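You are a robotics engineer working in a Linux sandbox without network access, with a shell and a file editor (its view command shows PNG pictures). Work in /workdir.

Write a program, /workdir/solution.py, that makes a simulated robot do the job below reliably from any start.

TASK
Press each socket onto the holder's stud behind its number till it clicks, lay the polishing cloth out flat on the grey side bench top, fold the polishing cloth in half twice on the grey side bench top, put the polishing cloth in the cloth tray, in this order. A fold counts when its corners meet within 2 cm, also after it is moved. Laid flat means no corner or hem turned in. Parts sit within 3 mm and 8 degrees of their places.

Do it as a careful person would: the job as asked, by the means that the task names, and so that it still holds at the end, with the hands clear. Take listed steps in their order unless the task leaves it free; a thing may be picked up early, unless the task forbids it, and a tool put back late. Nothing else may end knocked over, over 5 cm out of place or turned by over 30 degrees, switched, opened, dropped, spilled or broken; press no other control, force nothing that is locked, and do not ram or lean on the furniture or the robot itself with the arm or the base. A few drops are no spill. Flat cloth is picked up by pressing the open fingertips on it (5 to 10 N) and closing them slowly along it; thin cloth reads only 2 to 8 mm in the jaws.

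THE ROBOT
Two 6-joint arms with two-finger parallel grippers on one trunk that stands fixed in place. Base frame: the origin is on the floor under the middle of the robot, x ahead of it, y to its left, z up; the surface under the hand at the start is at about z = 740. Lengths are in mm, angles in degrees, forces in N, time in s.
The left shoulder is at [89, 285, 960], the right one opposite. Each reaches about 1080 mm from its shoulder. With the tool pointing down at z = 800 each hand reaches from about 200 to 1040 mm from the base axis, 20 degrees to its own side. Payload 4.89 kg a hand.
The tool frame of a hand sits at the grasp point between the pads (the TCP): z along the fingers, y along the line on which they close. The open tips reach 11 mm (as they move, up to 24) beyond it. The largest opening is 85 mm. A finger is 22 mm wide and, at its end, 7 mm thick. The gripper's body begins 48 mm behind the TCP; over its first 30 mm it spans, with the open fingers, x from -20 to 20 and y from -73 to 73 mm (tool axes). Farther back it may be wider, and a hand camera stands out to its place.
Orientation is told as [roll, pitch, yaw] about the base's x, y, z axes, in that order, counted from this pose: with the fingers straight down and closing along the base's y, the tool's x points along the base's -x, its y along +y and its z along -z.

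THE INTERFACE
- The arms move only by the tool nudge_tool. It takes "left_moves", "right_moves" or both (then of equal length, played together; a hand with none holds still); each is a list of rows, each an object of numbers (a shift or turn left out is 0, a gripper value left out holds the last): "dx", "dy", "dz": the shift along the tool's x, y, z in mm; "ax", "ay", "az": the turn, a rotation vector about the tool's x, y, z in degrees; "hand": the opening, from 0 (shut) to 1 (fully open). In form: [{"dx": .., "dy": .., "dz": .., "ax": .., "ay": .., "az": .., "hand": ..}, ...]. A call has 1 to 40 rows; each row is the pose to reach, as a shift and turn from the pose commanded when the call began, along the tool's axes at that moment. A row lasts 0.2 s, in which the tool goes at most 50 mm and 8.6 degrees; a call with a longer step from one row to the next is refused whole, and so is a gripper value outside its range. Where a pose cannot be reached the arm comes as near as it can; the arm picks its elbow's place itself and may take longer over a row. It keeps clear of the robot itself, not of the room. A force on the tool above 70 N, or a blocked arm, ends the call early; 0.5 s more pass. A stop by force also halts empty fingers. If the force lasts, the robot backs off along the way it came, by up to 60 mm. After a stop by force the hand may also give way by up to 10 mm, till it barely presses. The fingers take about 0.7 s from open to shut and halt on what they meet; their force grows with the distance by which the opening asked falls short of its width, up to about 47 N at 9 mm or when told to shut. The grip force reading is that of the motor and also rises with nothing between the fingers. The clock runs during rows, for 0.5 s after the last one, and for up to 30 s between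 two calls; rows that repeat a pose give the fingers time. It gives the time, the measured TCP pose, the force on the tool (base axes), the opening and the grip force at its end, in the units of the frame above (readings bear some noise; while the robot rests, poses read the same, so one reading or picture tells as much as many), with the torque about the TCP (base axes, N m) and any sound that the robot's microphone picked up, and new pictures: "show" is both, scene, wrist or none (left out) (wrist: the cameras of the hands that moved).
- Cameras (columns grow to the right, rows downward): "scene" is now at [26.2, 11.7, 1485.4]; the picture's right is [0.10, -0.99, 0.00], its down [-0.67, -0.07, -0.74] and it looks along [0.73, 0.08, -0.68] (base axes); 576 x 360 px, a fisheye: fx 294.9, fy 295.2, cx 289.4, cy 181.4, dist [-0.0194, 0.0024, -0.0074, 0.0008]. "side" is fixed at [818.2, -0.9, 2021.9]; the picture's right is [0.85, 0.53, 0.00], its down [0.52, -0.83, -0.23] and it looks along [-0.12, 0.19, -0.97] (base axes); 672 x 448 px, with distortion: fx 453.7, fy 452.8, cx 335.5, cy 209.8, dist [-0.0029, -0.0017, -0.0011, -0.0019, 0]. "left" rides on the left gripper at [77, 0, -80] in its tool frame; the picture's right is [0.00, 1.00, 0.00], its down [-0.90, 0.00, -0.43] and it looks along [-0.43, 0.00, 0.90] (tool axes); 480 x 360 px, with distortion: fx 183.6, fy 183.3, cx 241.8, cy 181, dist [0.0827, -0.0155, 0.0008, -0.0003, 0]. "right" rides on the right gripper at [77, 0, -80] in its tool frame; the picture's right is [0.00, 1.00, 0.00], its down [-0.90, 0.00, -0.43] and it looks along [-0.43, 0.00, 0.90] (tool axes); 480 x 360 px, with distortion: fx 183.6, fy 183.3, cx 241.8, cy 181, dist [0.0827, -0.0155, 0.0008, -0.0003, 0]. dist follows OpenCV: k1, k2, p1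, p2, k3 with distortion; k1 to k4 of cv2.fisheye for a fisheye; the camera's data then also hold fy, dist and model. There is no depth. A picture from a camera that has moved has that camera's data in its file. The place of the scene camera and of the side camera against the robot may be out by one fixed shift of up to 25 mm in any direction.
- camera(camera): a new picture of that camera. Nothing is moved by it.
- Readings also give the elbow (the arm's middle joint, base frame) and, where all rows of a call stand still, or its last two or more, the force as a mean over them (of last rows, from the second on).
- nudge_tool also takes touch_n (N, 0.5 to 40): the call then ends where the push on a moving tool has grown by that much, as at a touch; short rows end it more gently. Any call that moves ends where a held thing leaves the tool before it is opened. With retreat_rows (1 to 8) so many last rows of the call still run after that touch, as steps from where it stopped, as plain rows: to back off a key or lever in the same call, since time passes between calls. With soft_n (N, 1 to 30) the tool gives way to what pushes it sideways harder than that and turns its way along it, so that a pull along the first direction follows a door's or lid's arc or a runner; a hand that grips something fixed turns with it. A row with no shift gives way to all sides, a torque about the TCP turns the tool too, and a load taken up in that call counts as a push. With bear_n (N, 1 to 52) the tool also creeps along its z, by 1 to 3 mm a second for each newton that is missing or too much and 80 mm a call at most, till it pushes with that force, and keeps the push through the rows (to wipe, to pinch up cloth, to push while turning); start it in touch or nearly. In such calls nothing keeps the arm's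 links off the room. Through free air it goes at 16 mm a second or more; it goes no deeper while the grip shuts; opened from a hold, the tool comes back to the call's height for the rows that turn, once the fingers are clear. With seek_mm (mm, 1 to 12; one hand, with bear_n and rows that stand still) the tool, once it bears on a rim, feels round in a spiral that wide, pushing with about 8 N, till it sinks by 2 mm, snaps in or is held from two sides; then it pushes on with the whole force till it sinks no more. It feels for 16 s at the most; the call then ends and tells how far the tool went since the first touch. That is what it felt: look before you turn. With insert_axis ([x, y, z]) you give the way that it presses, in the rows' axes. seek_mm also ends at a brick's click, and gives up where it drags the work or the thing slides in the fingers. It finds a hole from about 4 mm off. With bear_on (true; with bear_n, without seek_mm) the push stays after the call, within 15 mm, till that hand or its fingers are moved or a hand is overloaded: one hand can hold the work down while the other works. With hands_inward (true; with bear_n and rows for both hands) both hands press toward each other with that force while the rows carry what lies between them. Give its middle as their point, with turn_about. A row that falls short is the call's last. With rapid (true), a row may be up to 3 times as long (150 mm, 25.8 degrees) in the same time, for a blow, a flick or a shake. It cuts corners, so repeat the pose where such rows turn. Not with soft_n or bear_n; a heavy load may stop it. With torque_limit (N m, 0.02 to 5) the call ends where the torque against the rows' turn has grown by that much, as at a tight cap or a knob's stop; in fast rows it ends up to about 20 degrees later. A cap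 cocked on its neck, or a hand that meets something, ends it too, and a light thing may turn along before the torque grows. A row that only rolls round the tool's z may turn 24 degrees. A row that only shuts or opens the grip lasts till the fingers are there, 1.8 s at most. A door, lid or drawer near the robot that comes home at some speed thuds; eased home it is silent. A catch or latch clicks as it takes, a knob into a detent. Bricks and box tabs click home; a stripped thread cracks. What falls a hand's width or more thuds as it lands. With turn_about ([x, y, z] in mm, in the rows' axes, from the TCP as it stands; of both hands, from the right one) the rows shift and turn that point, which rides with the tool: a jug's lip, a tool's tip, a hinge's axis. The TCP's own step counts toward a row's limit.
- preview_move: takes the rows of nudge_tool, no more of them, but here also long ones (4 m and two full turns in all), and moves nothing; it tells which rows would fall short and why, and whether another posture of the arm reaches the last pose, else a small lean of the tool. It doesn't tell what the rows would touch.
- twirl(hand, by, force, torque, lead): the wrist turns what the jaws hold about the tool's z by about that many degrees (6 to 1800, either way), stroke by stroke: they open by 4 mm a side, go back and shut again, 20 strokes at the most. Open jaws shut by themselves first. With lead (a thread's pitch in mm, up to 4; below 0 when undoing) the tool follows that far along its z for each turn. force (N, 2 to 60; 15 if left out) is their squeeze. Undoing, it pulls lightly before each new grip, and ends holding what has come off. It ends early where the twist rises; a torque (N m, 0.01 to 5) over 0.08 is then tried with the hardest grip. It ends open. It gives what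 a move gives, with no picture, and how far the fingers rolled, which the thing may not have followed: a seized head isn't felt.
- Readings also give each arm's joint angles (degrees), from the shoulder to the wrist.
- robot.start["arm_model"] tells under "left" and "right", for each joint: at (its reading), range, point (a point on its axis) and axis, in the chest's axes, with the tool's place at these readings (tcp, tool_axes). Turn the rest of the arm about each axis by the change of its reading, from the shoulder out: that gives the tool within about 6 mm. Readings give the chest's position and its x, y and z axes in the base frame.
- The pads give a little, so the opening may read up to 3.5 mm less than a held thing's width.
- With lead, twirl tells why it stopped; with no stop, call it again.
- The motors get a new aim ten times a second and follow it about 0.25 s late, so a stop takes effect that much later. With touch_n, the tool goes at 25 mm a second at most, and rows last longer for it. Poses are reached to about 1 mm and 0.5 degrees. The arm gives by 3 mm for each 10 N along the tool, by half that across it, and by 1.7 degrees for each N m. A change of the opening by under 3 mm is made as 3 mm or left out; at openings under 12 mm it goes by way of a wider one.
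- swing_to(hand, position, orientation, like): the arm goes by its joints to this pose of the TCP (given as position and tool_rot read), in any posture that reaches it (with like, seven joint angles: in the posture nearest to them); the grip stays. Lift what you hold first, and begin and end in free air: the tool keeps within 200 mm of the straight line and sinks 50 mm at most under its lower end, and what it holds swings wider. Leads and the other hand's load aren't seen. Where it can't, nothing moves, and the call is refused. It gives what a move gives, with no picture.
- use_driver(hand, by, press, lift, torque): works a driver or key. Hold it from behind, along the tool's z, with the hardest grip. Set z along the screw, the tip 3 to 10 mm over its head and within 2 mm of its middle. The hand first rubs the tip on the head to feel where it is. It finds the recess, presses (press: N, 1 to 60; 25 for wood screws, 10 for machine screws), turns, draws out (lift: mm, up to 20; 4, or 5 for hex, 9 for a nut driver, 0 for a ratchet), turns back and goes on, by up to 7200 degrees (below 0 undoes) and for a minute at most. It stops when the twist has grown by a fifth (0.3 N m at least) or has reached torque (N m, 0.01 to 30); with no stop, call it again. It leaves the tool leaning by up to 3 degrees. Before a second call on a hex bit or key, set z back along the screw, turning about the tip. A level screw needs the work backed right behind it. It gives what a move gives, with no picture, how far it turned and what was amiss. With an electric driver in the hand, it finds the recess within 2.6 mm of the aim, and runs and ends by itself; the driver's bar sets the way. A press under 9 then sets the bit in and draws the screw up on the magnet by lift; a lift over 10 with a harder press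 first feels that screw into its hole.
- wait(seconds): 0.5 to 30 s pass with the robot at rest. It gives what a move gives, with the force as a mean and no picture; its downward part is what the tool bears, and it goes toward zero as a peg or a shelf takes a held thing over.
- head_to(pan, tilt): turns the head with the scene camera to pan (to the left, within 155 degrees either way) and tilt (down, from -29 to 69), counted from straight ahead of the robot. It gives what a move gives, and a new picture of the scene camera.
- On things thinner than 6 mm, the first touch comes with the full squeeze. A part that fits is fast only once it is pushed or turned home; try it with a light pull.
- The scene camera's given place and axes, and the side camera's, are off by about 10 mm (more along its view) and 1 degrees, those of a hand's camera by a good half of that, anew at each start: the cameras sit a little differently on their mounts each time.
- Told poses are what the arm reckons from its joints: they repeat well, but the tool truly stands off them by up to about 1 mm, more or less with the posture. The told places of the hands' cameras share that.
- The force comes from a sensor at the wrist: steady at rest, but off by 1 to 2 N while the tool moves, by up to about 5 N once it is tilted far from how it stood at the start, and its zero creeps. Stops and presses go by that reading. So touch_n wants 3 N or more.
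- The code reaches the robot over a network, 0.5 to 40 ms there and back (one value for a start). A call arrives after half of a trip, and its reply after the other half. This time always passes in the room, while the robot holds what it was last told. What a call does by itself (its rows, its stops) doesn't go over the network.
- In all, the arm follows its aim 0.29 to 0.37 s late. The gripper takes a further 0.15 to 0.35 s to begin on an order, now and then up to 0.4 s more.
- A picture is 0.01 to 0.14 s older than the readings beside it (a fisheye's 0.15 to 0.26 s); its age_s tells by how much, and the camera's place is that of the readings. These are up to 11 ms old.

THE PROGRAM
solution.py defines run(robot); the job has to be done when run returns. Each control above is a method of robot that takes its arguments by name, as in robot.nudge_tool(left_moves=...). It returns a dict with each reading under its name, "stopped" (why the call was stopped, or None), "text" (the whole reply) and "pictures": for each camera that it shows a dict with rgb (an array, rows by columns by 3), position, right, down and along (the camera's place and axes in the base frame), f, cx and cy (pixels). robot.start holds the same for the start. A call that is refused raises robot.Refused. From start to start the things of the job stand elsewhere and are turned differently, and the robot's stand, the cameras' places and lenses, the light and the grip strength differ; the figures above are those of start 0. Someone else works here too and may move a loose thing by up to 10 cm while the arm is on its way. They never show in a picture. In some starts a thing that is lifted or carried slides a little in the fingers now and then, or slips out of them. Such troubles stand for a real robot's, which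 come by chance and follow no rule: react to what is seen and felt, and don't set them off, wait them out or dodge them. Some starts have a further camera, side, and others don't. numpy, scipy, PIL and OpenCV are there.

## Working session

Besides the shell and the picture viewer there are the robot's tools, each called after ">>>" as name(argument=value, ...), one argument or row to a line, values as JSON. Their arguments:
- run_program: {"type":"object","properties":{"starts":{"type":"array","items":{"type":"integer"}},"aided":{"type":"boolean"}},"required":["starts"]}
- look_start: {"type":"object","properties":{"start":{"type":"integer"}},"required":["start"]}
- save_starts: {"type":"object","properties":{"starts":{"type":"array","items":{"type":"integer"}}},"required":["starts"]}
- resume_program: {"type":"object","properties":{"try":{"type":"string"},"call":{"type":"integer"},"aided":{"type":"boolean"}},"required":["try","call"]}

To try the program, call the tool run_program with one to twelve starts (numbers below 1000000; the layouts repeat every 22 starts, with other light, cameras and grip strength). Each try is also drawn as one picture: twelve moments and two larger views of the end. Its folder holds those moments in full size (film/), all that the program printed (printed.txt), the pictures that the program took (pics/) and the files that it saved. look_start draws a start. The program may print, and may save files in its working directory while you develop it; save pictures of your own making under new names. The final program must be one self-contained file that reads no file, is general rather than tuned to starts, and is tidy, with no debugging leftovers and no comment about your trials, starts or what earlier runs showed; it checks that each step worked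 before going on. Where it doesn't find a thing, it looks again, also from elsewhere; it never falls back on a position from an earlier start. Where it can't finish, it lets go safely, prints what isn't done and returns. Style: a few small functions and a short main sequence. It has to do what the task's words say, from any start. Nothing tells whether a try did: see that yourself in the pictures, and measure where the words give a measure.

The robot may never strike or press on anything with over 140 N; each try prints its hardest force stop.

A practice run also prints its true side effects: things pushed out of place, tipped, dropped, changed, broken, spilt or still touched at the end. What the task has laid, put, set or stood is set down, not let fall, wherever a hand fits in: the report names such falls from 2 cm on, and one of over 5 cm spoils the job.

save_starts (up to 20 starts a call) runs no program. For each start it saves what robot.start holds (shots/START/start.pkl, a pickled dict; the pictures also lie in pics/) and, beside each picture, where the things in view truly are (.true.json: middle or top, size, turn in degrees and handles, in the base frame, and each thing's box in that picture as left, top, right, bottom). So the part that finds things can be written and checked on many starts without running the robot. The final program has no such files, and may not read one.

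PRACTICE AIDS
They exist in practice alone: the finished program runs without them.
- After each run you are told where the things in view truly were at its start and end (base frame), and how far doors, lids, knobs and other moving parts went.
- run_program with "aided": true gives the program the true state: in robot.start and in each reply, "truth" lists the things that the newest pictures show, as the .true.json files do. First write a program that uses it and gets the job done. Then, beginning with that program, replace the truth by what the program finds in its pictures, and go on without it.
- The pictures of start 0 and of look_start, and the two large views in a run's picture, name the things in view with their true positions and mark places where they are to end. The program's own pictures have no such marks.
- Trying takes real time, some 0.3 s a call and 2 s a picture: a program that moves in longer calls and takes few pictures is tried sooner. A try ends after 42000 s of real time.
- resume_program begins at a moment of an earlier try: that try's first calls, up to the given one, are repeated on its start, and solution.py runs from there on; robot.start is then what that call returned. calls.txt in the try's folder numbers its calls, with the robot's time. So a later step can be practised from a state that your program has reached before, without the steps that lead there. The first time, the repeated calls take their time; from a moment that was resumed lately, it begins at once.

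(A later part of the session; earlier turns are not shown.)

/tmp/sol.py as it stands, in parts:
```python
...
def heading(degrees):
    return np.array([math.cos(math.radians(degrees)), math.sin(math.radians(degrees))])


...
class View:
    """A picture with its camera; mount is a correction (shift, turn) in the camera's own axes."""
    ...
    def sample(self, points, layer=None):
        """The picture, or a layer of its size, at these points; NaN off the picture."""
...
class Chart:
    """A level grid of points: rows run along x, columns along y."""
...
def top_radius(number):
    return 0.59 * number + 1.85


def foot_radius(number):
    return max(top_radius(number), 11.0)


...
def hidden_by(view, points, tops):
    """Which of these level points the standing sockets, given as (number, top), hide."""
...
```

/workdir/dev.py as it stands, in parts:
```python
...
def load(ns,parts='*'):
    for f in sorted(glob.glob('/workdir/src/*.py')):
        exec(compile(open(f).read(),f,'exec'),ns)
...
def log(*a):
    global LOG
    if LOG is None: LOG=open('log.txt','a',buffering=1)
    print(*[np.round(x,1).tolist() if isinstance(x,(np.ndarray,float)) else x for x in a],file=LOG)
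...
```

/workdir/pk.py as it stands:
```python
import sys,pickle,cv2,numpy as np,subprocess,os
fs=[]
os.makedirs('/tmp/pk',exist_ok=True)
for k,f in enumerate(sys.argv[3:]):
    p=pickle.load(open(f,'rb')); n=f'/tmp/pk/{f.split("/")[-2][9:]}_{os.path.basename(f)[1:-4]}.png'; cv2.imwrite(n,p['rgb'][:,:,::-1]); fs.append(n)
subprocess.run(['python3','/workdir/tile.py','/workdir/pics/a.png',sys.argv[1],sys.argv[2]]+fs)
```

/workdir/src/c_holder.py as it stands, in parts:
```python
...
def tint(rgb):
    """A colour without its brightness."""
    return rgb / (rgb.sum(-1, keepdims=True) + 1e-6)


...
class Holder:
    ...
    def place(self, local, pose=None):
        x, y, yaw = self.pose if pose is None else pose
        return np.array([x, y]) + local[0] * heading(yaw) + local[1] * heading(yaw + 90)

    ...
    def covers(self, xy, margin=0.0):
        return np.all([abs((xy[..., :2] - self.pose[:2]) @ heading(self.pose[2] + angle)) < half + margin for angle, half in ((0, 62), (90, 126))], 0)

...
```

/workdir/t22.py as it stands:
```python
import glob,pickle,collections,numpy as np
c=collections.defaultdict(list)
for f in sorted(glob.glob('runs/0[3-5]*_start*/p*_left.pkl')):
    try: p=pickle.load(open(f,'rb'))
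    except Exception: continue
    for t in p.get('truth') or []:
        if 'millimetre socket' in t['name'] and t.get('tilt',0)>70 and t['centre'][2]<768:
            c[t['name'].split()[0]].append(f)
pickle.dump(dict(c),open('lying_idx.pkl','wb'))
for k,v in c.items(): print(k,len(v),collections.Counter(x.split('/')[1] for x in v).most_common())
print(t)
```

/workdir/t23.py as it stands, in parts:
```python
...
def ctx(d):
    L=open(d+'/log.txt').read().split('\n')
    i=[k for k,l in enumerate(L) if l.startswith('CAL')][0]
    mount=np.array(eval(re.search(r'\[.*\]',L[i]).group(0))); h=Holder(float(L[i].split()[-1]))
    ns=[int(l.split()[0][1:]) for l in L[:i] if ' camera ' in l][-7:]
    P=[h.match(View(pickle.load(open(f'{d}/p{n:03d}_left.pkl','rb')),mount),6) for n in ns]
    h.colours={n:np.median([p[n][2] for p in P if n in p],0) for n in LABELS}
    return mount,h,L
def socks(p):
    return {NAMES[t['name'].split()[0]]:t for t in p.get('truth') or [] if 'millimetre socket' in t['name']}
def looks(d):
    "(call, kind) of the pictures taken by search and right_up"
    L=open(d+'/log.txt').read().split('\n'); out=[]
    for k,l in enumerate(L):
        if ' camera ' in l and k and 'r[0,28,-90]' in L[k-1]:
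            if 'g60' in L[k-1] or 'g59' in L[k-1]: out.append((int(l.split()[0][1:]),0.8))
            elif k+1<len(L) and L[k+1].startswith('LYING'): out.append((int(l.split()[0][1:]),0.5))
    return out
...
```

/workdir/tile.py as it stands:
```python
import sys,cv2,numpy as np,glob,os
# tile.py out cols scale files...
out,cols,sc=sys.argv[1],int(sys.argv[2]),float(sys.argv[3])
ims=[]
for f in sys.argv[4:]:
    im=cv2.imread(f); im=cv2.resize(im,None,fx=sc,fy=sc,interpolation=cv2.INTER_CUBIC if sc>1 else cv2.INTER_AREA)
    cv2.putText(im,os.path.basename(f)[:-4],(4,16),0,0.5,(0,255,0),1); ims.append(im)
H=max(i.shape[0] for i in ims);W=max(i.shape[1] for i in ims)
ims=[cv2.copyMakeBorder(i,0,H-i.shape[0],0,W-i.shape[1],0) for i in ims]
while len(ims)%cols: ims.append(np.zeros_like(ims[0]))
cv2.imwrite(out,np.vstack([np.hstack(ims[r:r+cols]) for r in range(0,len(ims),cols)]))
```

>>> run_program(
  starts=[61,62,64,65,66,68,69,70],
  aided=true,
)

```text
start 61: the program ran to its end; ended at 501 s after 308 calls; force stops 0; side effects: none; picture: runs/056_start61/film.png
truly, at the start (base frame, mm): ten millimetre socket middle [620.0, 449.0, 763.0], turned -90.0 degrees; eleven millimetre socket middle [680.0, 425.0, 763.0], turned -53.0 degrees; twelve millimetre socket middle [620.0, 303.0, 763.0], turned -16.0 degrees; thirteen millimetre socket middle [680.0, 328.0, 763.0], turned 21.0 degrees; fourteen millimetre socket middle [680.0, 522.0, 763.0], turned 58.0 degrees; fifteen millimetre socket middle [620.0, 352.0, 763.0], turned 95.0 degrees; seventeen millimetre socket middle [680.0, 376.0, 763.0], turned 132.0 degrees; nineteen millimetre socket middle [620.0, 400.0, 763.0], turned 169.0 degrees; twenty-one millimetre socket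 middle [680.0, 473.0, 763.0], turned -154.0 degrees; twenty-two millimetre socket middle [620.0, 497.0, 763.0], turned -117.0 degrees; twenty-four millimetre socket middle [680.0, 279.0, 763.0], turned -80.0 degrees; polishing cloth middle [750.0, 8.0, 760.0], its own corners [[759.0, 138.0, 741.0], [740.0, 18.0, 741.0], [692.0, -115.0, 741.0], [739.0, -96.0, 752.0]], 20% lying open; grey side bench top top [863.0, 95.0, 740.0], turned -90.0 degrees; cloth tray inside top [704.0, -253.0, 744.0], turned -89.0 degrees; draining pan middle [650.0, 400.0, 746.0], turned -90.0 degrees; cloth tray middle [704.0, -253.0, 757.0], turned -89.0 degrees
truly, at the end (base frame, mm): ten millimetre socket middle [857.0, 476.0, 771.0], turned -90.0 degrees; eleven millimetre socket middle [857.0, 434.0, 771.0], turned -69.0 degrees; twelve millimetre socket middle [858.0, 392.0, 771.0], turned -15.0 degrees; thirteen millimetre socket middle [858.0, 350.0, 771.0], turned 21.0 degrees; fourteen millimetre socket middle [858.0, 308.0, 771.0], turned 58.0 degrees; fifteen millimetre socket middle [859.0, 266.0, 771.0], turned 136.0 degrees; seventeen millimetre socket middle [795.0, 472.0, 771.0], turned 133.0 degrees; nineteen millimetre socket middle [795.0, 421.0, 771.0], turned 169.0 degrees; twenty-one millimetre socket middle [796.0, 370.0, 771.0], turned -154.0 degrees; twenty-two millimetre socket middle [796.0, 319.0, 771.0], turned -116.0 degrees; twenty-four millimetre socket middle [797.0, 268.0, 771.0], turned -79.0 degrees; polishing cloth middle [750.0, 8.0, 760.0], its own corners [[759.0, 138.0, 741.0], [740.0, 18.0, 741.0], [692.0, -115.0, 741.0], [739.0, -96.0, 752.0]], 20% lying open; grey side bench top top [863.0, 95.0, 740.0], turned -90.0 degrees; cloth tray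 inside top [704.0, -253.0, 744.0], turned -89.0 degrees; socket holder middle [818.0, 370.0, 751.0], turned -90.0 degrees; draining pan middle [650.0, 400.0, 746.0], turned -90.0 degrees

start 62: the program ran to its end; ended at 516 s after 308 calls; force stops 0; side effects: none; picture: runs/056_start62/film.png
truly, at the start (base frame, mm): ten millimetre socket middle [620.0, 399.0, 763.0], turned -90.0 degrees; eleven millimetre socket middle [680.0, 375.0, 763.0], turned -53.0 degrees; twelve millimetre socket middle [620.0, 253.0, 763.0], turned -16.0 degrees; thirteen millimetre socket middle [680.0, 278.0, 763.0], turned 21.0 degrees; fourteen millimetre socket middle [680.0, 472.0, 763.0], turned 58.0 degrees; fifteen millimetre socket middle [620.0, 302.0, 763.0], turned 95.0 degrees; seventeen millimetre socket middle [680.0, 326.0, 763.0], turned 132.0 degrees; nineteen millimetre socket middle [620.0, 350.0, 763.0], turned 169.0 degrees; twenty-one millimetre socket middle [680.0, 423.0, 763.0], turned -154.0 degrees; twenty-two millimetre socket middle [620.0, 447.0, 763.0], turned -117.0 degrees; twenty-four millimetre socket middle [680.0, 229.0, 763.0], turned -80.0 degrees; polishing cloth middle [750.0, -42.0, 760.0], its own corners [[759.0, 88.0, 741.0], [740.0, -32.0, 741.0], [692.0, -165.0, 741.0], [739.0, -146.0, 752.0]], 20% lying open; grey side bench top top [863.0, 45.0, 740.0], turned -90.0 degrees; cloth tray inside top [683.0, -312.0, 744.0], turned -95.0 degrees; draining pan middle [650.0, 350.0, 746.0], turned -90.0 degrees; cloth tray middle [683.0, -312.0, 757.0], turned -95.0 degrees
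truly, at the end (base frame, mm): ten millimetre socket middle [851.0, 432.0, 771.0], turned -88.0 degrees; eleven millimetre socket middle [852.0, 390.0, 771.0], turned -49.0 degrees; twelve millimetre socket middle [853.0, 348.0, 771.0], turned -13.0 degrees; thirteen millimetre socket middle [854.0, 306.0, 771.0], turned 22.0 degrees; fourteen millimetre socket middle [856.0, 264.0, 771.0], turned 60.0 degrees; fifteen millimetre socket middle [857.0, 222.0, 771.0], turned 103.0 degrees; seventeen millimetre socket middle [789.0, 427.0, 771.0], turned 134.0 degrees; nineteen millimetre socket middle [790.0, 376.0, 771.0], turned 169.0 degrees; twenty-one millimetre socket middle [792.0, 325.0, 771.0], turned -152.0 degrees; twenty-two millimetre socket middle [793.0, 274.0, 771.0], turned -115.0 degrees; twenty-four millimetre socket middle [795.0, 223.0, 771.0], turned -78.0 degrees; polishing cloth middle [750.0, -42.0, 760.0], its own corners [[759.0, 88.0, 741.0], [740.0, -32.0, 741.0], [692.0, -165.0, 741.0], [739.0, -146.0, 752.0]], 20% lying open; grey side bench top top [863.0, 45.0, 740.0], turned -90.0 degrees; cloth tray inside top [683.0, -312.0, 744.0], turned -95.0 degrees; socket holder middle [814.0, 326.0, 751.0], turned -88.0 degrees; draining pan middle [650.0, 350.0, 746.0], turned -90.0 degrees

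start 64: the program ran to its end; ended at 510 s after 308 calls; force stops 0; side effects: none; picture: runs/056_start64/film.png
truly, at the start (base frame, mm): ten millimetre socket middle [620.0, 399.0, 763.0], turned -90.0 degrees; eleven millimetre socket middle [680.0, 375.0, 763.0], turned -53.0 degrees; twelve millimetre socket middle [620.0, 253.0, 763.0], turned -16.0 degrees; thirteen millimetre socket middle [680.0, 278.0, 763.0], turned 21.0 degrees; fourteen millimetre socket middle [680.0, 472.0, 763.0], turned 58.0 degrees; fifteen millimetre socket middle [620.0, 302.0, 763.0], turned 95.0 degrees; seventeen millimetre socket middle [680.0, 326.0, 763.0], turned 132.0 degrees; nineteen millimetre socket middle [620.0, 350.0, 763.0], turned 169.0 degrees; twenty-one millimetre socket middle [680.0, 423.0, 763.0], turned -154.0 degrees; twenty-two millimetre socket middle [620.0, 447.0, 763.0], turned -117.0 degrees; twenty-four millimetre socket middle [680.0, 229.0, 763.0], turned -80.0 degrees; polishing cloth middle [750.0, -42.0, 760.0], its own corners [[759.0, 88.0, 741.0], [740.0, -32.0, 741.0], [692.0, -165.0, 741.0], [739.0, -146.0, 752.0]], 20% lying open; grey side bench top top [863.0, 45.0, 740.0], turned -90.0 degrees; cloth tray inside top [682.0, -330.0, 744.0], turned -88.0 degrees; draining pan middle [650.0, 350.0, 746.0], turned -90.0 degrees; cloth tray middle [682.0, -330.0, 757.0], turned -88.0 degrees
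truly, at the end (base frame, mm): ten millimetre socket middle [862.0, 430.0, 771.0], turned -90.0 degrees; eleven millimetre socket middle [862.0, 388.0, 771.0], turned -36.0 degrees; twelve millimetre socket middle [862.0, 346.0, 771.0], turned -16.0 degrees; thirteen millimetre socket middle [862.0, 304.0, 771.0], turned 21.0 degrees; fourteen millimetre socket middle [863.0, 262.0, 771.0], turned 59.0 degrees; fifteen millimetre socket middle [863.0, 220.0, 771.0], turned 145.0 degrees; seventeen millimetre socket middle [800.0, 427.0, 771.0], turned 132.0 degrees; nineteen millimetre socket middle [800.0, 376.0, 771.0], turned 170.0 degrees; twenty-one millimetre socket middle [800.0, 325.0, 771.0], turned -155.0 degrees; twenty-two millimetre socket middle [801.0, 274.0, 771.0], turned -117.0 degrees; twenty-four millimetre socket middle [801.0, 223.0, 771.0], turned -79.0 degrees; polishing cloth middle [750.0, -42.0, 760.0], its own corners [[759.0, 88.0, 741.0], [740.0, -32.0, 741.0], [692.0, -165.0, 741.0], [739.0, -146.0, 752.0]], 20% lying open; grey side bench top top [863.0, 45.0, 740.0], turned -90.0 degrees; cloth tray inside top [682.0, -330.0, 744.0], turned -88.0 degrees; socket holder middle [822.0, 325.0, 751.0], turned -90.0 degrees; draining pan middle [650.0, 350.0, 746.0], turned -90.0 degrees

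start 65: the program ran to its end; ended at 670 s after 400 calls; force stops 0; side effects: none; picture: runs/056_start65/film.png
truly, at the start (base frame, mm): ten millimetre socket middle [620.0, 399.0, 763.0], turned -90.0 degrees; eleven millimetre socket middle [680.0, 375.0, 763.0], turned -53.0 degrees; twelve millimetre socket middle [620.0, 253.0, 763.0], turned -16.0 degrees; thirteen millimetre socket middle [680.0, 278.0, 763.0], turned 21.0 degrees; fourteen millimetre socket middle [680.0, 472.0, 763.0], turned 58.0 degrees; fifteen millimetre socket middle [620.0, 302.0, 763.0], turned 95.0 degrees; seventeen millimetre socket middle [680.0, 326.0, 763.0], turned 132.0 degrees; nineteen millimetre socket middle [620.0, 350.0, 763.0], turned 169.0 degrees; twenty-one millimetre socket middle [680.0, 423.0, 763.0], turned -154.0 degrees; twenty-two millimetre socket middle [620.0, 447.0, 763.0], turned -117.0 degrees; twenty-four millimetre socket middle [680.0, 229.0, 763.0], turned -80.0 degrees; polishing cloth middle [750.0, -42.0, 760.0], its own corners [[759.0, 88.0, 741.0], [740.0, -32.0, 741.0], [692.0, -165.0, 741.0], [739.0, -146.0, 752.0]], 20% lying open; grey side bench top top [863.0, 45.0, 740.0], turned -90.0 degrees; cloth tray inside top [706.0, -325.0, 744.0], turned -102.0 degrees; draining pan middle [650.0, 350.0, 746.0], turned -90.0 degrees; socket holder middle [820.0, 325.0, 751.0], turned -90.0 degrees
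truly, at the end (base frame, mm): ten millimetre socket middle [860.0, 429.0, 771.0], turned -90.0 degrees; eleven millimetre socket middle [859.0, 387.0, 771.0], turned -16.0 degrees; twelve millimetre socket middle [859.0, 345.0, 771.0], turned -16.0 degrees; thirteen millimetre socket middle [858.0, 303.0, 771.0], turned 20.0 degrees; fourteen millimetre socket middle [857.0, 261.0, 771.0], turned 56.0 degrees; fifteen millimetre socket middle [857.0, 219.0, 771.0], turned -113.0 degrees; seventeen millimetre socket middle [798.0, 427.0, 771.0], turned 131.0 degrees; nineteen millimetre socket middle [797.0, 376.0, 771.0], turned 168.0 degrees; twenty-one millimetre socket middle [796.0, 325.0, 771.0], turned -155.0 degrees; twenty-two millimetre socket middle [795.0, 274.0, 771.0], turned -118.0 degrees; twenty-four millimetre socket middle [795.0, 223.0, 771.0], turned -80.0 degrees; polishing cloth middle [750.0, -42.0, 760.0], its own corners [[759.0, 88.0, 741.0], [740.0, -32.0, 741.0], [692.0, -165.0, 741.0], [739.0, -146.0, 752.0]], 20% lying open; grey side bench top top [863.0, 45.0, 740.0], turned -90.0 degrees; cloth tray inside top [706.0, -325.0, 744.0], turned -102.0 degrees; socket holder middle [818.0, 325.0, 751.0], turned -91.0 degrees; draining pan middle [650.0, 350.0, 746.0], turned -90.0 degrees

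start 66: the program ran to its end; ended at 524 s after 308 calls; force stops 0; side effects: none; picture: runs/056_start66/film.png
truly, at the start (base frame, mm): ten millimetre socket middle [620.0, 449.0, 763.0], turned -90.0 degrees; eleven millimetre socket middle [680.0, 425.0, 763.0], turned -53.0 degrees; twelve millimetre socket middle [620.0, 303.0, 763.0], turned -16.0 degrees; thirteen millimetre socket middle [680.0, 328.0, 763.0], turned 21.0 degrees; fourteen millimetre socket middle [680.0, 522.0, 763.0], turned 58.0 degrees; fifteen millimetre socket middle [620.0, 352.0, 763.0], turned 95.0 degrees; seventeen millimetre socket middle [680.0, 376.0, 763.0], turned 132.0 degrees; nineteen millimetre socket middle [620.0, 400.0, 763.0], turned 169.0 degrees; twenty-one millimetre socket middle [680.0, 473.0, 763.0], turned -154.0 degrees; twenty-two millimetre socket middle [620.0, 497.0, 763.0], turned -117.0 degrees; twenty-four millimetre socket middle [680.0, 279.0, 763.0], turned -80.0 degrees; polishing cloth middle [750.0, 10.0, 762.0], its own corners [[759.0, 138.0, 741.0], [739.0, 18.0, 741.0], [696.0, -113.0, 747.0], [755.0, -94.0, 783.0]], 19% lying open; grey side bench top top [863.0, 95.0, 740.0], turned -90.0 degrees; cloth tray inside top [719.0, -251.0, 744.0], turned -113.0 degrees; draining pan middle [650.0, 400.0, 746.0], turned -90.0 degrees; socket holder middle [820.0, 375.0, 751.0], turned -90.0 degrees
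truly, at the end (base frame, mm): ten millimetre socket middle [864.0, 478.0, 771.0], turned -91.0 degrees; eleven millimetre socket middle [863.0, 436.0, 771.0], turned -59.0 degrees; twelve millimetre socket middle [863.0, 394.0, 771.0], turned -15.0 degrees; thirteen millimetre socket middle [862.0, 352.0, 771.0], turned 19.0 degrees; fourteen millimetre socket middle [862.0, 310.0, 771.0], turned 57.0 degrees; fifteen millimetre socket middle [861.0, 268.0, 771.0], turned 69.0 degrees; seventeen millimetre socket middle [802.0, 476.0, 771.0], turned 131.0 degrees; nineteen millimetre socket middle [801.0, 425.0, 771.0], turned 168.0 degrees; twenty-one millimetre socket middle [801.0, 374.0, 771.0], turned -155.0 degrees; twenty-two millimetre socket middle [800.0, 323.0, 771.0], turned -118.0 degrees; twenty-four millimetre socket middle [799.0, 272.0, 771.0], turned -80.0 degrees; polishing cloth middle [750.0, 10.0, 762.0], its own corners [[759.0, 138.0, 741.0], [739.0, 18.0, 741.0], [696.0, -113.0, 747.0], [755.0, -94.0, 783.0]], 19% lying open; grey side bench top top [863.0, 95.0, 740.0], turned -90.0 degrees; cloth tray inside top [719.0, -251.0, 744.0], turned -113.0 degrees; socket holder middle [823.0, 374.0, 751.0], turned -91.0 degrees; draining pan middle [650.0, 400.0, 746.0], turned -90.0 degrees

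start 68: the program ran to its end; ended at 558 s after 342 calls; force stops 0; side effects: none; picture: runs/056_start68/film.png
truly, at the start (base frame, mm): ten millimetre socket middle [620.0, 499.0, 763.0], turned -90.0 degrees; eleven millimetre socket middle [680.0, 475.0, 763.0], turned -53.0 degrees; twelve millimetre socket middle [620.0, 353.0, 763.0], turned -16.0 degrees; thirteen millimetre socket middle [680.0, 378.0, 763.0], turned 21.0 degrees; fourteen millimetre socket middle [680.0, 572.0, 763.0], turned 58.0 degrees; fifteen millimetre socket middle [620.0, 402.0, 763.0], turned 95.0 degrees; seventeen millimetre socket middle [680.0, 426.0, 763.0], turned 132.0 degrees; nineteen millimetre socket middle [620.0, 450.0, 763.0], turned 169.0 degrees; twenty-one millimetre socket middle [680.0, 523.0, 763.0], turned -154.0 degrees; twenty-two millimetre socket middle [620.0, 547.0, 763.0], turned -117.0 degrees; twenty-four millimetre socket middle [680.0, 329.0, 763.0], turned -80.0 degrees; polishing cloth middle [742.0, 70.0, 763.0], its own corners [[759.0, 188.0, 741.0], [739.0, 68.0, 741.0], [687.0, -33.0, 779.0], [702.0, 130.0, 750.0]], 20% lying open; grey side bench top top [863.0, 145.0, 740.0], turned -90.0 degrees; cloth tray inside top [733.0, -155.0, 744.0], turned -94.0 degrees; draining pan middle [650.0, 450.0, 746.0], turned -90.0 degrees; cloth tray middle [733.0, -155.0, 757.0], turned -94.0 degrees
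truly, at the end (base frame, mm): ten millimetre socket middle [860.0, 529.0, 771.0], turned -86.0 degrees; eleven millimetre socket middle [599.0, 533.0, 755.0], turned 163.0 degrees; twelve millimetre socket middle [859.0, 445.0, 771.0], turned -17.0 degrees; thirteen millimetre socket middle [859.0, 403.0, 771.0], turned 18.0 degrees; fourteen millimetre socket middle [858.0, 361.0, 771.0], turned 58.0 degrees; fifteen millimetre socket middle [858.0, 319.0, 771.0], turned 73.0 degrees; seventeen millimetre socket middle [798.0, 527.0, 771.0], turned 131.0 degrees; nineteen millimetre socket middle [798.0, 476.0, 771.0], turned 168.0 degrees; twenty-one millimetre socket middle [797.0, 425.0, 771.0], turned -155.0 degrees; twenty-two millimetre socket middle [796.0, 374.0, 771.0], turned -118.0 degrees; twenty-four millimetre socket middle [796.0, 323.0, 771.0], turned -80.0 degrees; polishing cloth middle [742.0, 70.0, 763.0], its own corners [[759.0, 188.0, 741.0], [739.0, 68.0, 741.0], [687.0, -33.0, 779.0], [702.0, 130.0, 750.0]], 20% lying open; grey side bench top top [863.0, 145.0, 740.0], turned -90.0 degrees; cloth tray inside top [733.0, -155.0, 744.0], turned -94.0 degrees; green work shorts middle [1051.0, 84.0, 770.0], its own corners (two of the hem, then the upper outer ends) [[1002.0, 93.0, 741.0], [1006.0, -18.0, 741.0], [1124.0, -39.0, 744.0], [1148.0, 102.0, 743.0]], the middle of its top edge [1074.0, 4.0, 741.0], 19% lying open; socket holder middle [819.0, 425.0, 751.0], turned -91.0 degrees
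Not done sockets [11] are not on their studs

start 69: the program ran to its end; ended at 593 s after 366 calls; force stops 0; side effects: none; picture: runs/056_start69/film.png
truly, at the start (base frame, mm): ten millimetre socket middle [620.0, 399.0, 763.0], turned -90.0 degrees; eleven millimetre socket middle [680.0, 375.0, 763.0], turned -53.0 degrees; twelve millimetre socket middle [620.0, 253.0, 763.0], turned -16.0 degrees; thirteen millimetre socket middle [680.0, 278.0, 763.0], turned 21.0 degrees; fourteen millimetre socket middle [680.0, 472.0, 763.0], turned 58.0 degrees; fifteen millimetre socket middle [620.0, 302.0, 763.0], turned 95.0 degrees; seventeen millimetre socket middle [680.0, 326.0, 763.0], turned 132.0 degrees; nineteen millimetre socket middle [620.0, 350.0, 763.0], turned 169.0 degrees; twenty-one millimetre socket middle [680.0, 423.0, 763.0], turned -154.0 degrees; twenty-two millimetre socket middle [620.0, 447.0, 763.0], turned -117.0 degrees; twenty-four millimetre socket middle [680.0, 229.0, 763.0], turned -80.0 degrees; polishing cloth middle [750.0, -42.0, 760.0], its own corners [[759.0, 88.0, 741.0], [740.0, -32.0, 741.0], [692.0, -165.0, 741.0], [739.0, -146.0, 752.0]], 20% lying open; grey side bench top top [863.0, 45.0, 740.0], turned -90.0 degrees; cloth tray inside top [737.0, -315.0, 744.0], turned -102.0 degrees; draining pan middle [650.0, 350.0, 746.0], turned -90.0 degrees; cloth tray middle [737.0, -315.0, 757.0], turned -102.0 degrees
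truly, at the end (base frame, mm): ten millimetre socket middle [860.0, 429.0, 771.0], turned -90.0 degrees; eleven millimetre socket middle [647.0, 424.0, 755.0], turned -47.0 degrees; twelve millimetre socket middle [860.0, 345.0, 771.0], turned -16.0 degrees; thirteen millimetre socket middle [859.0, 303.0, 771.0], turned 21.0 degrees; fourteen millimetre socket middle [859.0, 261.0, 771.0], turned 58.0 degrees; fifteen millimetre socket middle [650.0, 211.0, 755.0], turned 80.0 degrees; seventeen millimetre socket middle [798.0, 427.0, 771.0], turned 131.0 degrees; nineteen millimetre socket middle [798.0, 376.0, 771.0], turned 169.0 degrees; twenty-one millimetre socket middle [798.0, 325.0, 771.0], turned -154.0 degrees; twenty-two millimetre socket middle [797.0, 274.0, 771.0], turned -118.0 degrees; twenty-four millimetre socket middle [797.0, 223.0, 771.0], turned -80.0 degrees; polishing cloth middle [750.0, -42.0, 760.0], its own corners [[759.0, 88.0, 741.0], [740.0, -32.0, 741.0], [692.0, -165.0, 741.0], [739.0, -146.0, 752.0]], 20% lying open; grey side bench top top [863.0, 45.0, 740.0], turned -90.0 degrees; cloth tray inside top [737.0, -315.0, 744.0], turned -102.0 degrees; socket holder middle [820.0, 325.0, 751.0], turned -90.0 degrees; green work shorts middle [1051.0, -16.0, 770.0], its own corners (two of the hem, then the upper outer ends) [[1002.0, -7.0, 741.0], [1006.0, -118.0, 741.0], [1124.0, -139.0, 744.0], [1148.0, 2.0, 743.0]], the middle of its top edge [1074.0, -96.0, 741.0], 19% lying open
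Not done sockets [11, 15] are not on their studs

start 70: the program ran to its end; ended at 508 s after 310 calls; force stops 0; side effects: none; picture: runs/056_start70/film.png
truly, at the start (base frame, mm): ten millimetre socket middle [620.0, 449.0, 763.0], turned -90.0 degrees; eleven millimetre socket middle [680.0, 425.0, 763.0], turned -53.0 degrees; twelve millimetre socket middle [620.0, 303.0, 763.0], turned -16.0 degrees; thirteen millimetre socket middle [680.0, 328.0, 763.0], turned 21.0 degrees; fourteen millimetre socket middle [680.0, 522.0, 763.0], turned 58.0 degrees; fifteen millimetre socket middle [620.0, 352.0, 763.0], turned 95.0 degrees; seventeen millimetre socket middle [680.0, 376.0, 763.0], turned 132.0 degrees; nineteen millimetre socket middle [620.0, 400.0, 763.0], turned 169.0 degrees; twenty-one millimetre socket middle [680.0, 473.0, 763.0], turned -154.0 degrees; twenty-two millimetre socket middle [620.0, 497.0, 763.0], turned -117.0 degrees; twenty-four millimetre socket middle [680.0, 279.0, 763.0], turned -80.0 degrees; polishing cloth middle [750.0, 8.0, 760.0], its own corners [[759.0, 138.0, 741.0], [740.0, 18.0, 741.0], [692.0, -115.0, 741.0], [739.0, -96.0, 752.0]], 20% lying open; grey side bench top top [863.0, 95.0, 740.0], turned -90.0 degrees; cloth tray inside top [718.0, -279.0, 744.0], turned -80.0 degrees; cloth tray middle [718.0, -279.0, 757.0], turned -80.0 degrees; draining pan middle [650.0, 400.0, 746.0], turned -90.0 degrees
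truly, at the end (base frame, mm): ten millimetre socket middle [856.0, 480.0, 771.0], turned -91.0 degrees; eleven millimetre socket middle [856.0, 438.0, 771.0], turned -47.0 degrees; twelve millimetre socket middle [856.0, 396.0, 771.0], turned -16.0 degrees; thirteen millimetre socket middle [855.0, 354.0, 771.0], turned 21.0 degrees; fourteen millimetre socket middle [855.0, 312.0, 771.0], turned 57.0 degrees; fifteen millimetre socket middle [855.0, 270.0, 771.0], turned 91.0 degrees; seventeen millimetre socket middle [794.0, 477.0, 771.0], turned 131.0 degrees; nineteen millimetre socket middle [794.0, 426.0, 771.0], turned 167.0 degrees; twenty-one millimetre socket middle [793.0, 375.0, 771.0], turned -154.0 degrees; twenty-two millimetre socket middle [793.0, 324.0, 771.0], turned -118.0 degrees; twenty-four millimetre socket middle [793.0, 273.0, 771.0], turned -80.0 degrees; polishing cloth middle [750.0, 8.0, 760.0], its own corners [[759.0, 138.0, 741.0], [740.0, 18.0, 741.0], [692.0, -115.0, 741.0], [739.0, -96.0, 752.0]], 20% lying open; grey side bench top top [863.0, 95.0, 740.0], turned -90.0 degrees; cloth tray inside top [718.0, -279.0, 744.0], turned -80.0 degrees; socket holder middle [815.0, 375.0, 751.0], turned -90.0 degrees; draining pan middle [651.0, 400.0, 746.0], turned -90.0 degrees
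```

```bash
cd /workdir && for s in 65 68 69; do echo == $s; grep -n "NEXT 1[15]\|SEEN\|LYING\|TOPPLED" runs/056_start$s/log.txt | cut -c1-120; done; python t22.py | grep "^eleven\|^fifteen"; python - <<'E'
import t23
for s in (65,68,69): print(s,t23.looks(f'runs/056_start{s}'))
E
```

```text
== 65
298:TOPPLED 11
314:TOPPLED 15
325:SEEN 15 95.5 [626.0, 230.7, 755.5] 318
371:SEEN 15 111.1 [629.0, 235.4, 755.5] 312
372:NEXT 11 [653.8, 412.7, 782.5] None
403:NEXT 15 [629.0, 235.4, 755.5] 312
406:LYING 15 95.1 [630.6, 234.4, 755.5] 312
430:SEEN 15 102.9 [651.4, 304.8, 755.5] 180
431:NEXT 15 [651.4, 304.8, 755.5] 180
434:LYING 15 94.5 [652.9, 301.3, 755.5] 180
458:NEXT 15 [653.1, 350.2, 782.5] None
== 68
298:TOPPLED 11
314:TOPPLED 15
325:SEEN 11 104.6 [598.8, 533.6, 755.7] 72
326:NEXT 15 [639.7, 395.1, 782.7] None
354:NEXT 11 [598.8, 533.6, 755.7] 72
357:LYING 11 81.1 [598.8, 535.4, 755.7] 78
373:SEEN 11 90.2 [599.3, 310.3, 755.7] 0
417:SEEN 11 85.9 [448.9, 396.7, 755.7] 318
== 69
298:TOPPLED 11
314:TOPPLED 15
325:SEEN 11 86.8 [652.1, 207.0, 755.8] 348
326:SEEN 15 93.8 [495.0, 306.0, 755.8] 318
372:SEEN 11 113.0 [648.3, 211.8, 755.8] 354
373:SEEN 15 112.9 [648.3, 210.8, 755.8] 348
374:NEXT 15 [648.3, 210.8, 755.8] 348
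377:LYING 15 88.0 [650.9, 208.6, 755.8] 354
393:SEEN 11 92.3 [756.3, 287.7, 755.8] 270
394:SEEN 15 92.5 [757.3, 287.7, 755.8] 270
440:SEEN 11 82.1 [756.3, 60.0, 755.8] 120
441:SEEN 15 81.0 [756.3, 60.0, 755.8] 120
fifteen 171 [('055_start57', 79), ('056_start69', 52), ('056_start65', 40)]
eleven 98 [('056_start69', 56), ('056_start68', 42)]
65 [(22, 0.8), (24, 0.8), (26, 0.8), (28, 0.8), (256, 0.8), (258, 0.8), (260, 0.8), (262, 0.8), (264, 0.8), (266, 0.8), (268, 0.8), (270, 0.8), (272, 0.8), (274, 0.8), (276, 0.8), (278, 0.8), (280, 0.8), (282, 0.8), (287, 0.8), (289, 0.8), (291, 0.8), (293, 0.8), (295, 0.8), (297, 0.8), (332, 0.5), (344, 0.8), (346, 0.8), (348, 0.8), (350, 0.8), (352, 0.8), (354, 0.8), (356, 0.5), (368, 0.8), (370, 0.8), (372, 0.8), (374, 0.8), (376, 0.8), (378, 0.8)]
68 [(22, 0.8), (24, 0.8), (26, 0.8), (28, 0.8), (256, 0.8), (258, 0.8), (260, 0.8), (262, 0.8), (286, 0.5), (290, 0.8), (292, 0.8), (294, 0.8), (296, 0.8), (298, 0.8), (300, 0.8), (302, 0.8), (304, 0.8), (306, 0.8), (308, 0.8), (310, 0.8), (312, 0.8), (314, 0.8), (316, 0.8), (318, 0.8), (320, 0.8), (322, 0.8), (324, 0.8), (326, 0.8), (328, 0.8), (330, 0.8), (332, 0.8), (334, 0.8), (336, 0.8)]
69 [(22, 0.8), (24, 0.8), (26, 0.8), (28, 0.8), (256, 0.8), (258, 0.8), (260, 0.8), (262, 0.8), (264, 0.8), (266, 0.8), (268, 0.8), (270, 0.8), (272, 0.8), (274, 0.8), (276, 0.8), (278, 0.8), (280, 0.8), (282, 0.8), (287, 0.8), (289, 0.8), (291, 0.8), (293, 0.8), (295, 0.8), (297, 0.8), (308, 0.5), (312, 0.8), (314, 0.8), (316, 0.8), (318, 0.8), (320, 0.8), (322, 0.8), (324, 0.8), (326, 0.8), (328, 0.8), (330, 0.8), (332, 0.8), (334, 0.8), (336, 0.8), (338, 0.8), (340, 0.8), (342, 0.8), (345, 0.8), (347, 0.8), (349, 0.8), (351, 0.8), (353, 0.8), (355, 0.8), (357, 0.8), (360, 0.8)]
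```

```bash
cd /workdir && python pk.py 3 1.3 runs/056_start69/p{256,258,260,262,264,308}_left.pkl runs/056_start68/p{262,286}_left.pkl runs/056_start65/p332_left.pkl
```

```text
(no output)
```

View /workdir/pics/a.png

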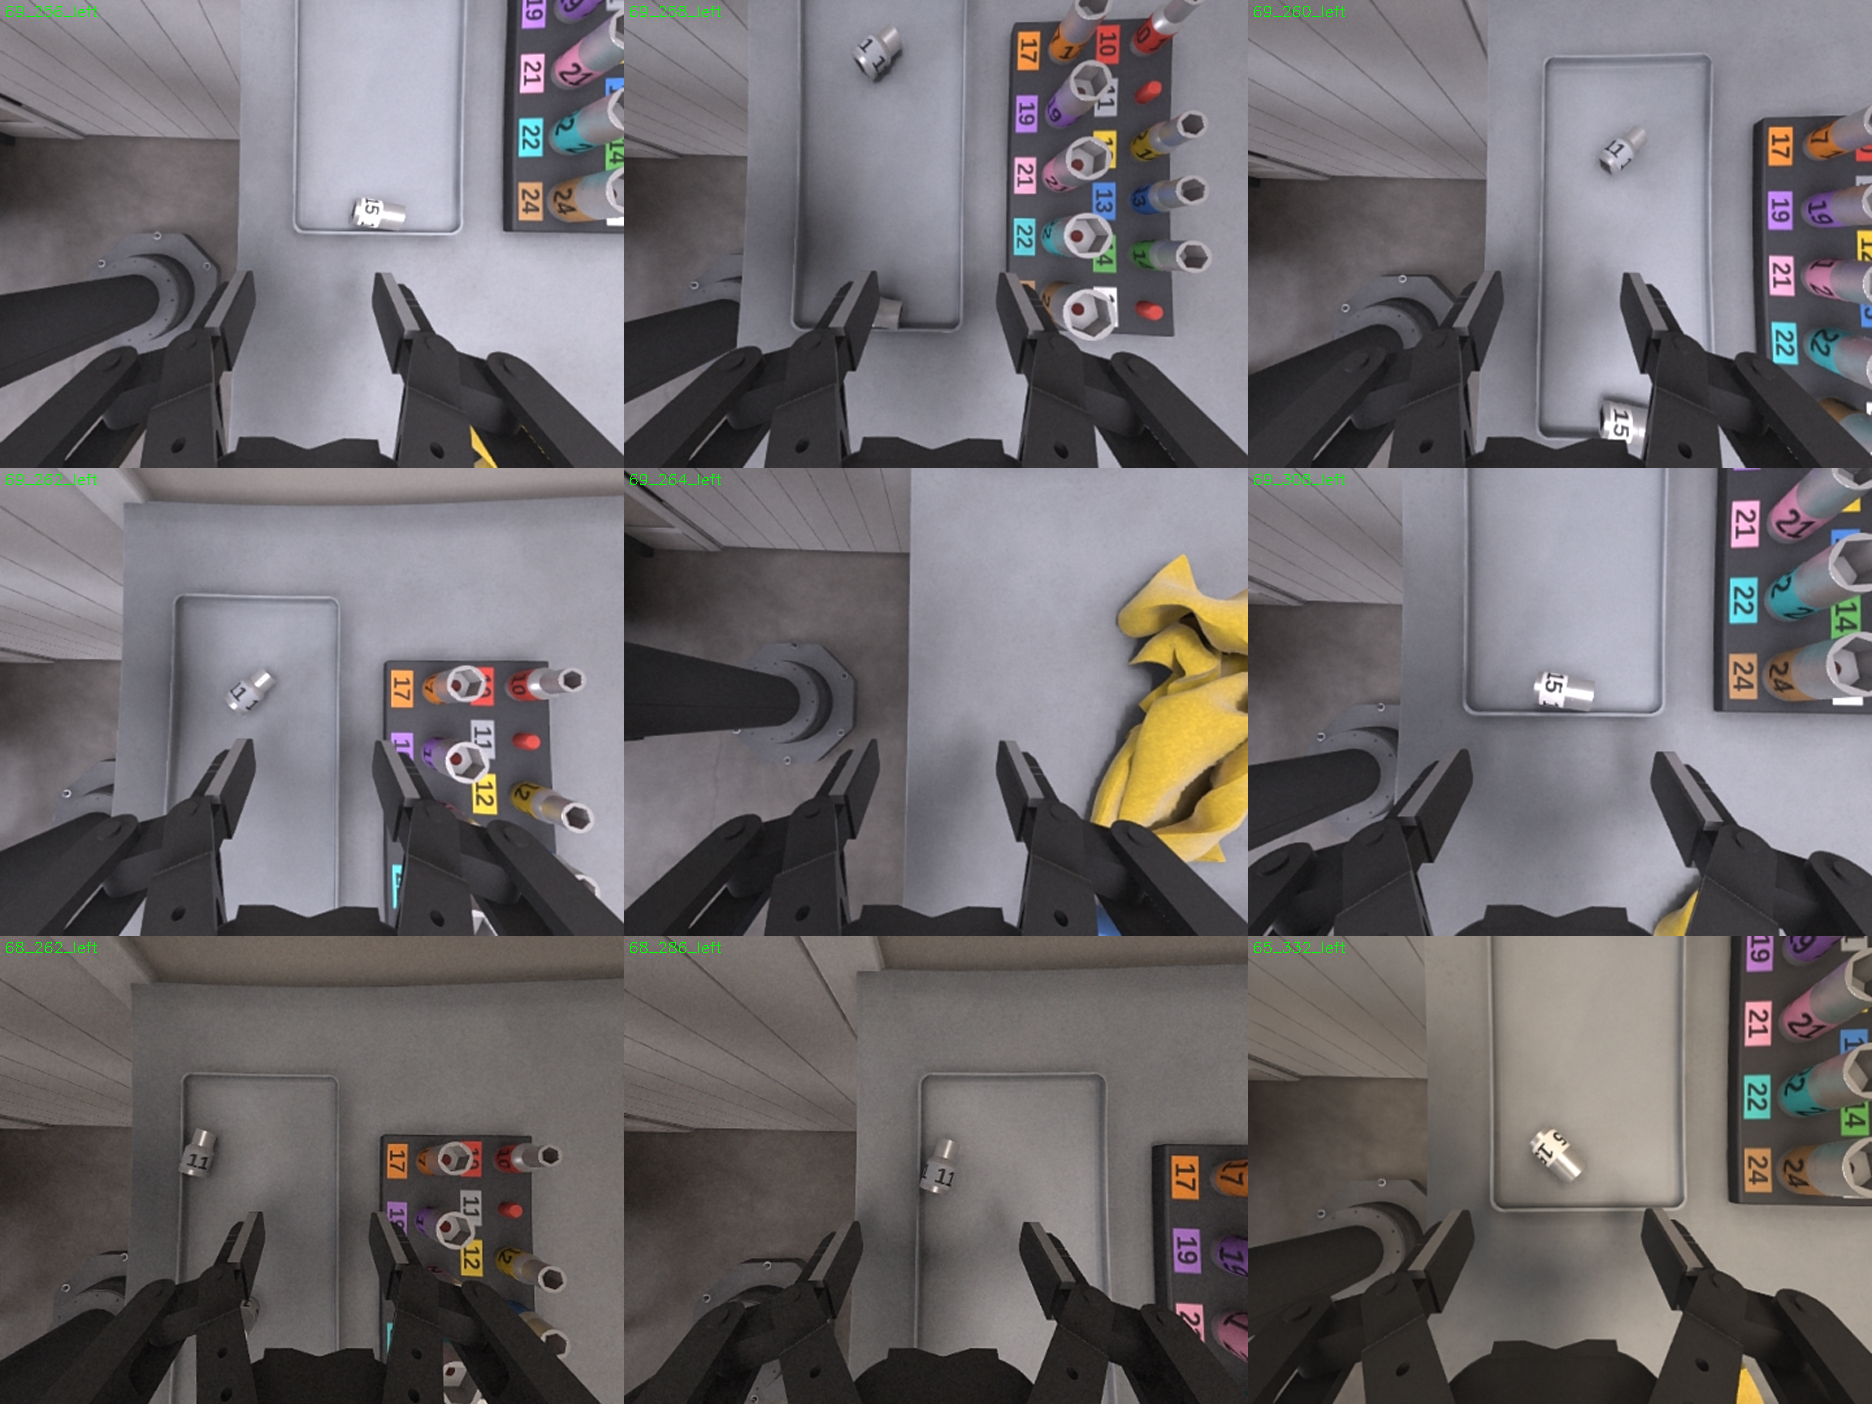

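```bash
cd /workdir && cat > t24.py <<'E'
from t23 import *
import os
cv2.setNumThreads(1)
KEYS='band around flanks ends bodyc bodyl ink bodyink ringslope ringdark ringtint text ringink bodytint bodybright ringplain'.split()
def features(view, holder, number, tops, spread, truths):
    r = foot_radius(number)
    chart = Chart(view.place[:2], spread * (view.place[2] - holder.z), holder.z + PAN + r, 1.0)
    rgb = view.sample(chart.points)
    bright = np.nan_to_num(rgb.max(-1))
    slopes = [cv2.Sobel(np.log(bright + 20), -1, dx, 1 - dx) for dx in (0, 1)]
    stain = np.nan_to_num(np.abs(tint(rgb) - tint(holder.colours[number])).sum(-1), nan=1)
    grey = np.minimum(np.nan_to_num(np.abs(tint(rgb) - tint(holder.colours[11])).sum(-1), nan=1),0.3).astype(np.float32)
    inked = (bright < 0.6 * cv2.morphologyEx(bright, cv2.MORPH_CLOSE, np.ones((7, 7), np.uint8))).astype(np.float32)
    alike = cv2.morphologyEx(np.exp(-(stain / 0.15) ** 2).astype(np.float32), cv2.MORPH_CLOSE, np.ones((5, 5), np.uint8))
    med=np.median(bright[bright > 0])
    free = ~hidden_by(view, chart.points, tops) & (cv2.blur(bright, (25, 25)) > 0.6 * med)
    on_holder = holder.covers(chart.points, 12)
    grid = np.moveaxis(np.mgrid[-36:37, -36:37], 0, -1)
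    mag=np.minimum(np.hypot(*slopes),1).astype(np.float32)
    dark=(bright<0.55*med).astype(np.float32)
    plain=((mag<0.25)&(bright>0.6*med)&(grey<0.1)).astype(np.float32)
    out=[]
    for angle in range(0, 360, 6):
        u, v = grid @ heading(angle), grid @ heading(angle + 90)
        def mean(layer, zone):
            return cv2.filter2D(layer, -1, (zone / zone.sum()).astype(np.float32))
        lengthwise, crosswise = (np.minimum(np.abs(slopes[0] * c + slopes[1] * s), 1.0).astype(np.float32) for c, s in (heading(angle), heading(angle + 90)))
        width = np.where(u > 2, top_radius(number), r)
        band, body = (u > -15) & (u < -2) & (abs(v) < r - 1), (u > 3) & (u < 17) & (abs(v) < width - 1)
        around = (u > -22) & (u < 8) & (abs(v) < r + 6) & ((u < -17) | (u > 1) | (abs(v) > r + 1))
        ring=(abs(u)<31)&(abs(v)<r+12)&((abs(u)>23)|(abs(v)>r+4))
        flanks = np.minimum(*(mean(crosswise - lengthwise, (abs(u) < 17) & (abs(side * v - width) < 1.2)) for side in (1, -1)))
        ends = np.minimum(*(mean(lengthwise, (abs(u - end) < 2.2) & (abs(v) < width - 3)) for end in (-19, 19)))
        F=np.stack([mean(alike, band),mean(alike, around),flanks,ends,mean(crosswise,body),mean(lengthwise,body),np.minimum(mean(inked, band), 0.1),mean(inked, body),
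           mean(mag,ring),mean(dark,ring),mean(grey,ring),np.minimum(mean(crosswise,band),mean(lengthwise,band)),mean(inked,ring),mean(grey,body),mean(bright/med,body),mean(plain,ring)],-1)
        W0=np.array([1,-.7,1,1,1,-2,3,-3,0,0,0,0,0,0,0,0.]); W1=W0+np.array([0,0,0,0,0,0,0,0,0,0,0,.7,0,0,0,.6])
        keep=np.zeros(free.shape,bool)
        for W in (W0,W1):
            s=(F@W)*free; pk=(s==ndimage.maximum_filter(s,9))&(s>0); th=np.sort(s[pk])[-5:][0] if pk.any() else 9
            keep|=pk&(s>=th)
        for ij in np.argwhere(keep):
            ij=tuple(ij); out.append([*chart.points[ij][:2],angle,on_holder[ij],*F[ij]])
    return np.array(out,np.float32)
def jobs():
    idx=pickle.load(open('lying_idx.pkl','rb')); J=[]
    for d in sorted({f.rsplit('/',1)[0] for v in idx.values() for f in v}):
        if int(d[5:8])<47: continue
        try: Ls=looks(d)
        except Exception as e: print(d,e); continue
        J+=[(d,n,s) for n,s in Ls]
    return J
if __name__=='__main__':
    J=jobs(); print(len(J)); k=int(sys.argv[1]); C={}; os.makedirs('/tmp/ly',exist_ok=True)
    for d,n,spread in J[k::2]:
        if d not in C: C[d]=ctx(d)
        mount,h,_=C[d]; p=pickle.load(open(f'{d}/p{n:03d}_left.pkl','rb')); v=View(p,mount); S=socks(p)
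        tops=[(q,at(t['centre'],t['centre'][2]+19)) for q,t in S.items() if t['tilt']<30]
        ly={q:t for q,t in S.items() if t['tilt']>60}
        nums=set(ly)|({11} if d[5:8]=='056' or n%3==0 else set())|({15} if d[5:8] in('055','056') else set())
        for num in nums:
            fn=f'/tmp/ly/{d[5:]}_{n}_{num}.pkl'
            if not os.path.exists(fn): pickle.dump((d,n,spread,num,ly,v.place,features(v,h,num,tops,spread,ly)),open(fn,'wb'))
E
(timeout 7000 python t24.py 0 > /tmp/t24_0.txt 2>&1 &) ; (timeout 7000 python t24.py 1 > /tmp/t24_1.txt 2>&1 &) ; sleep 240; cat /tmp/t24_*.txt; ls /tmp/ly | wc -l; python -c "
import t24,collections; print(collections.Counter(j[0] for j in t24.jobs()))"
```

```text
114
Counter({'runs/050_start32': 219, 'runs/050_start23': 192, 'runs/050_start28': 161, 'runs/050_start38': 119, 'runs/053_start28': 56, 'runs/056_start69': 49, 'runs/049_start39': 44, 'runs/055_start57': 41, 'runs/056_start65': 38, 'runs/049_start27': 37, 'runs/056_start68': 33, 'runs/053_start23': 31, 'runs/054_start48': 31, 'runs/054_start45': 18, 'runs/055_start60': 18})
```

```bash
cd /workdir && pkill -f t24.py; sed -i 's/J+=\[(d,n,s) for n,s in Ls\]/J=[(d,n,s) for n,s in Ls[:50]]+J/' t24.py; python t24.py 0 > /tmp/t24_0.txt 2>&1 & cd /workdir; sleep 2; python t24.py 1 > /tmp/t24_1.txt 2>&1; wait; cat /tmp/t24_*.txt; ls /tmp/ly | wc -l
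```

```text
Still running in the background as job /tmp/bash_jobs.1000/e4860089da03 (pid 13240).
```

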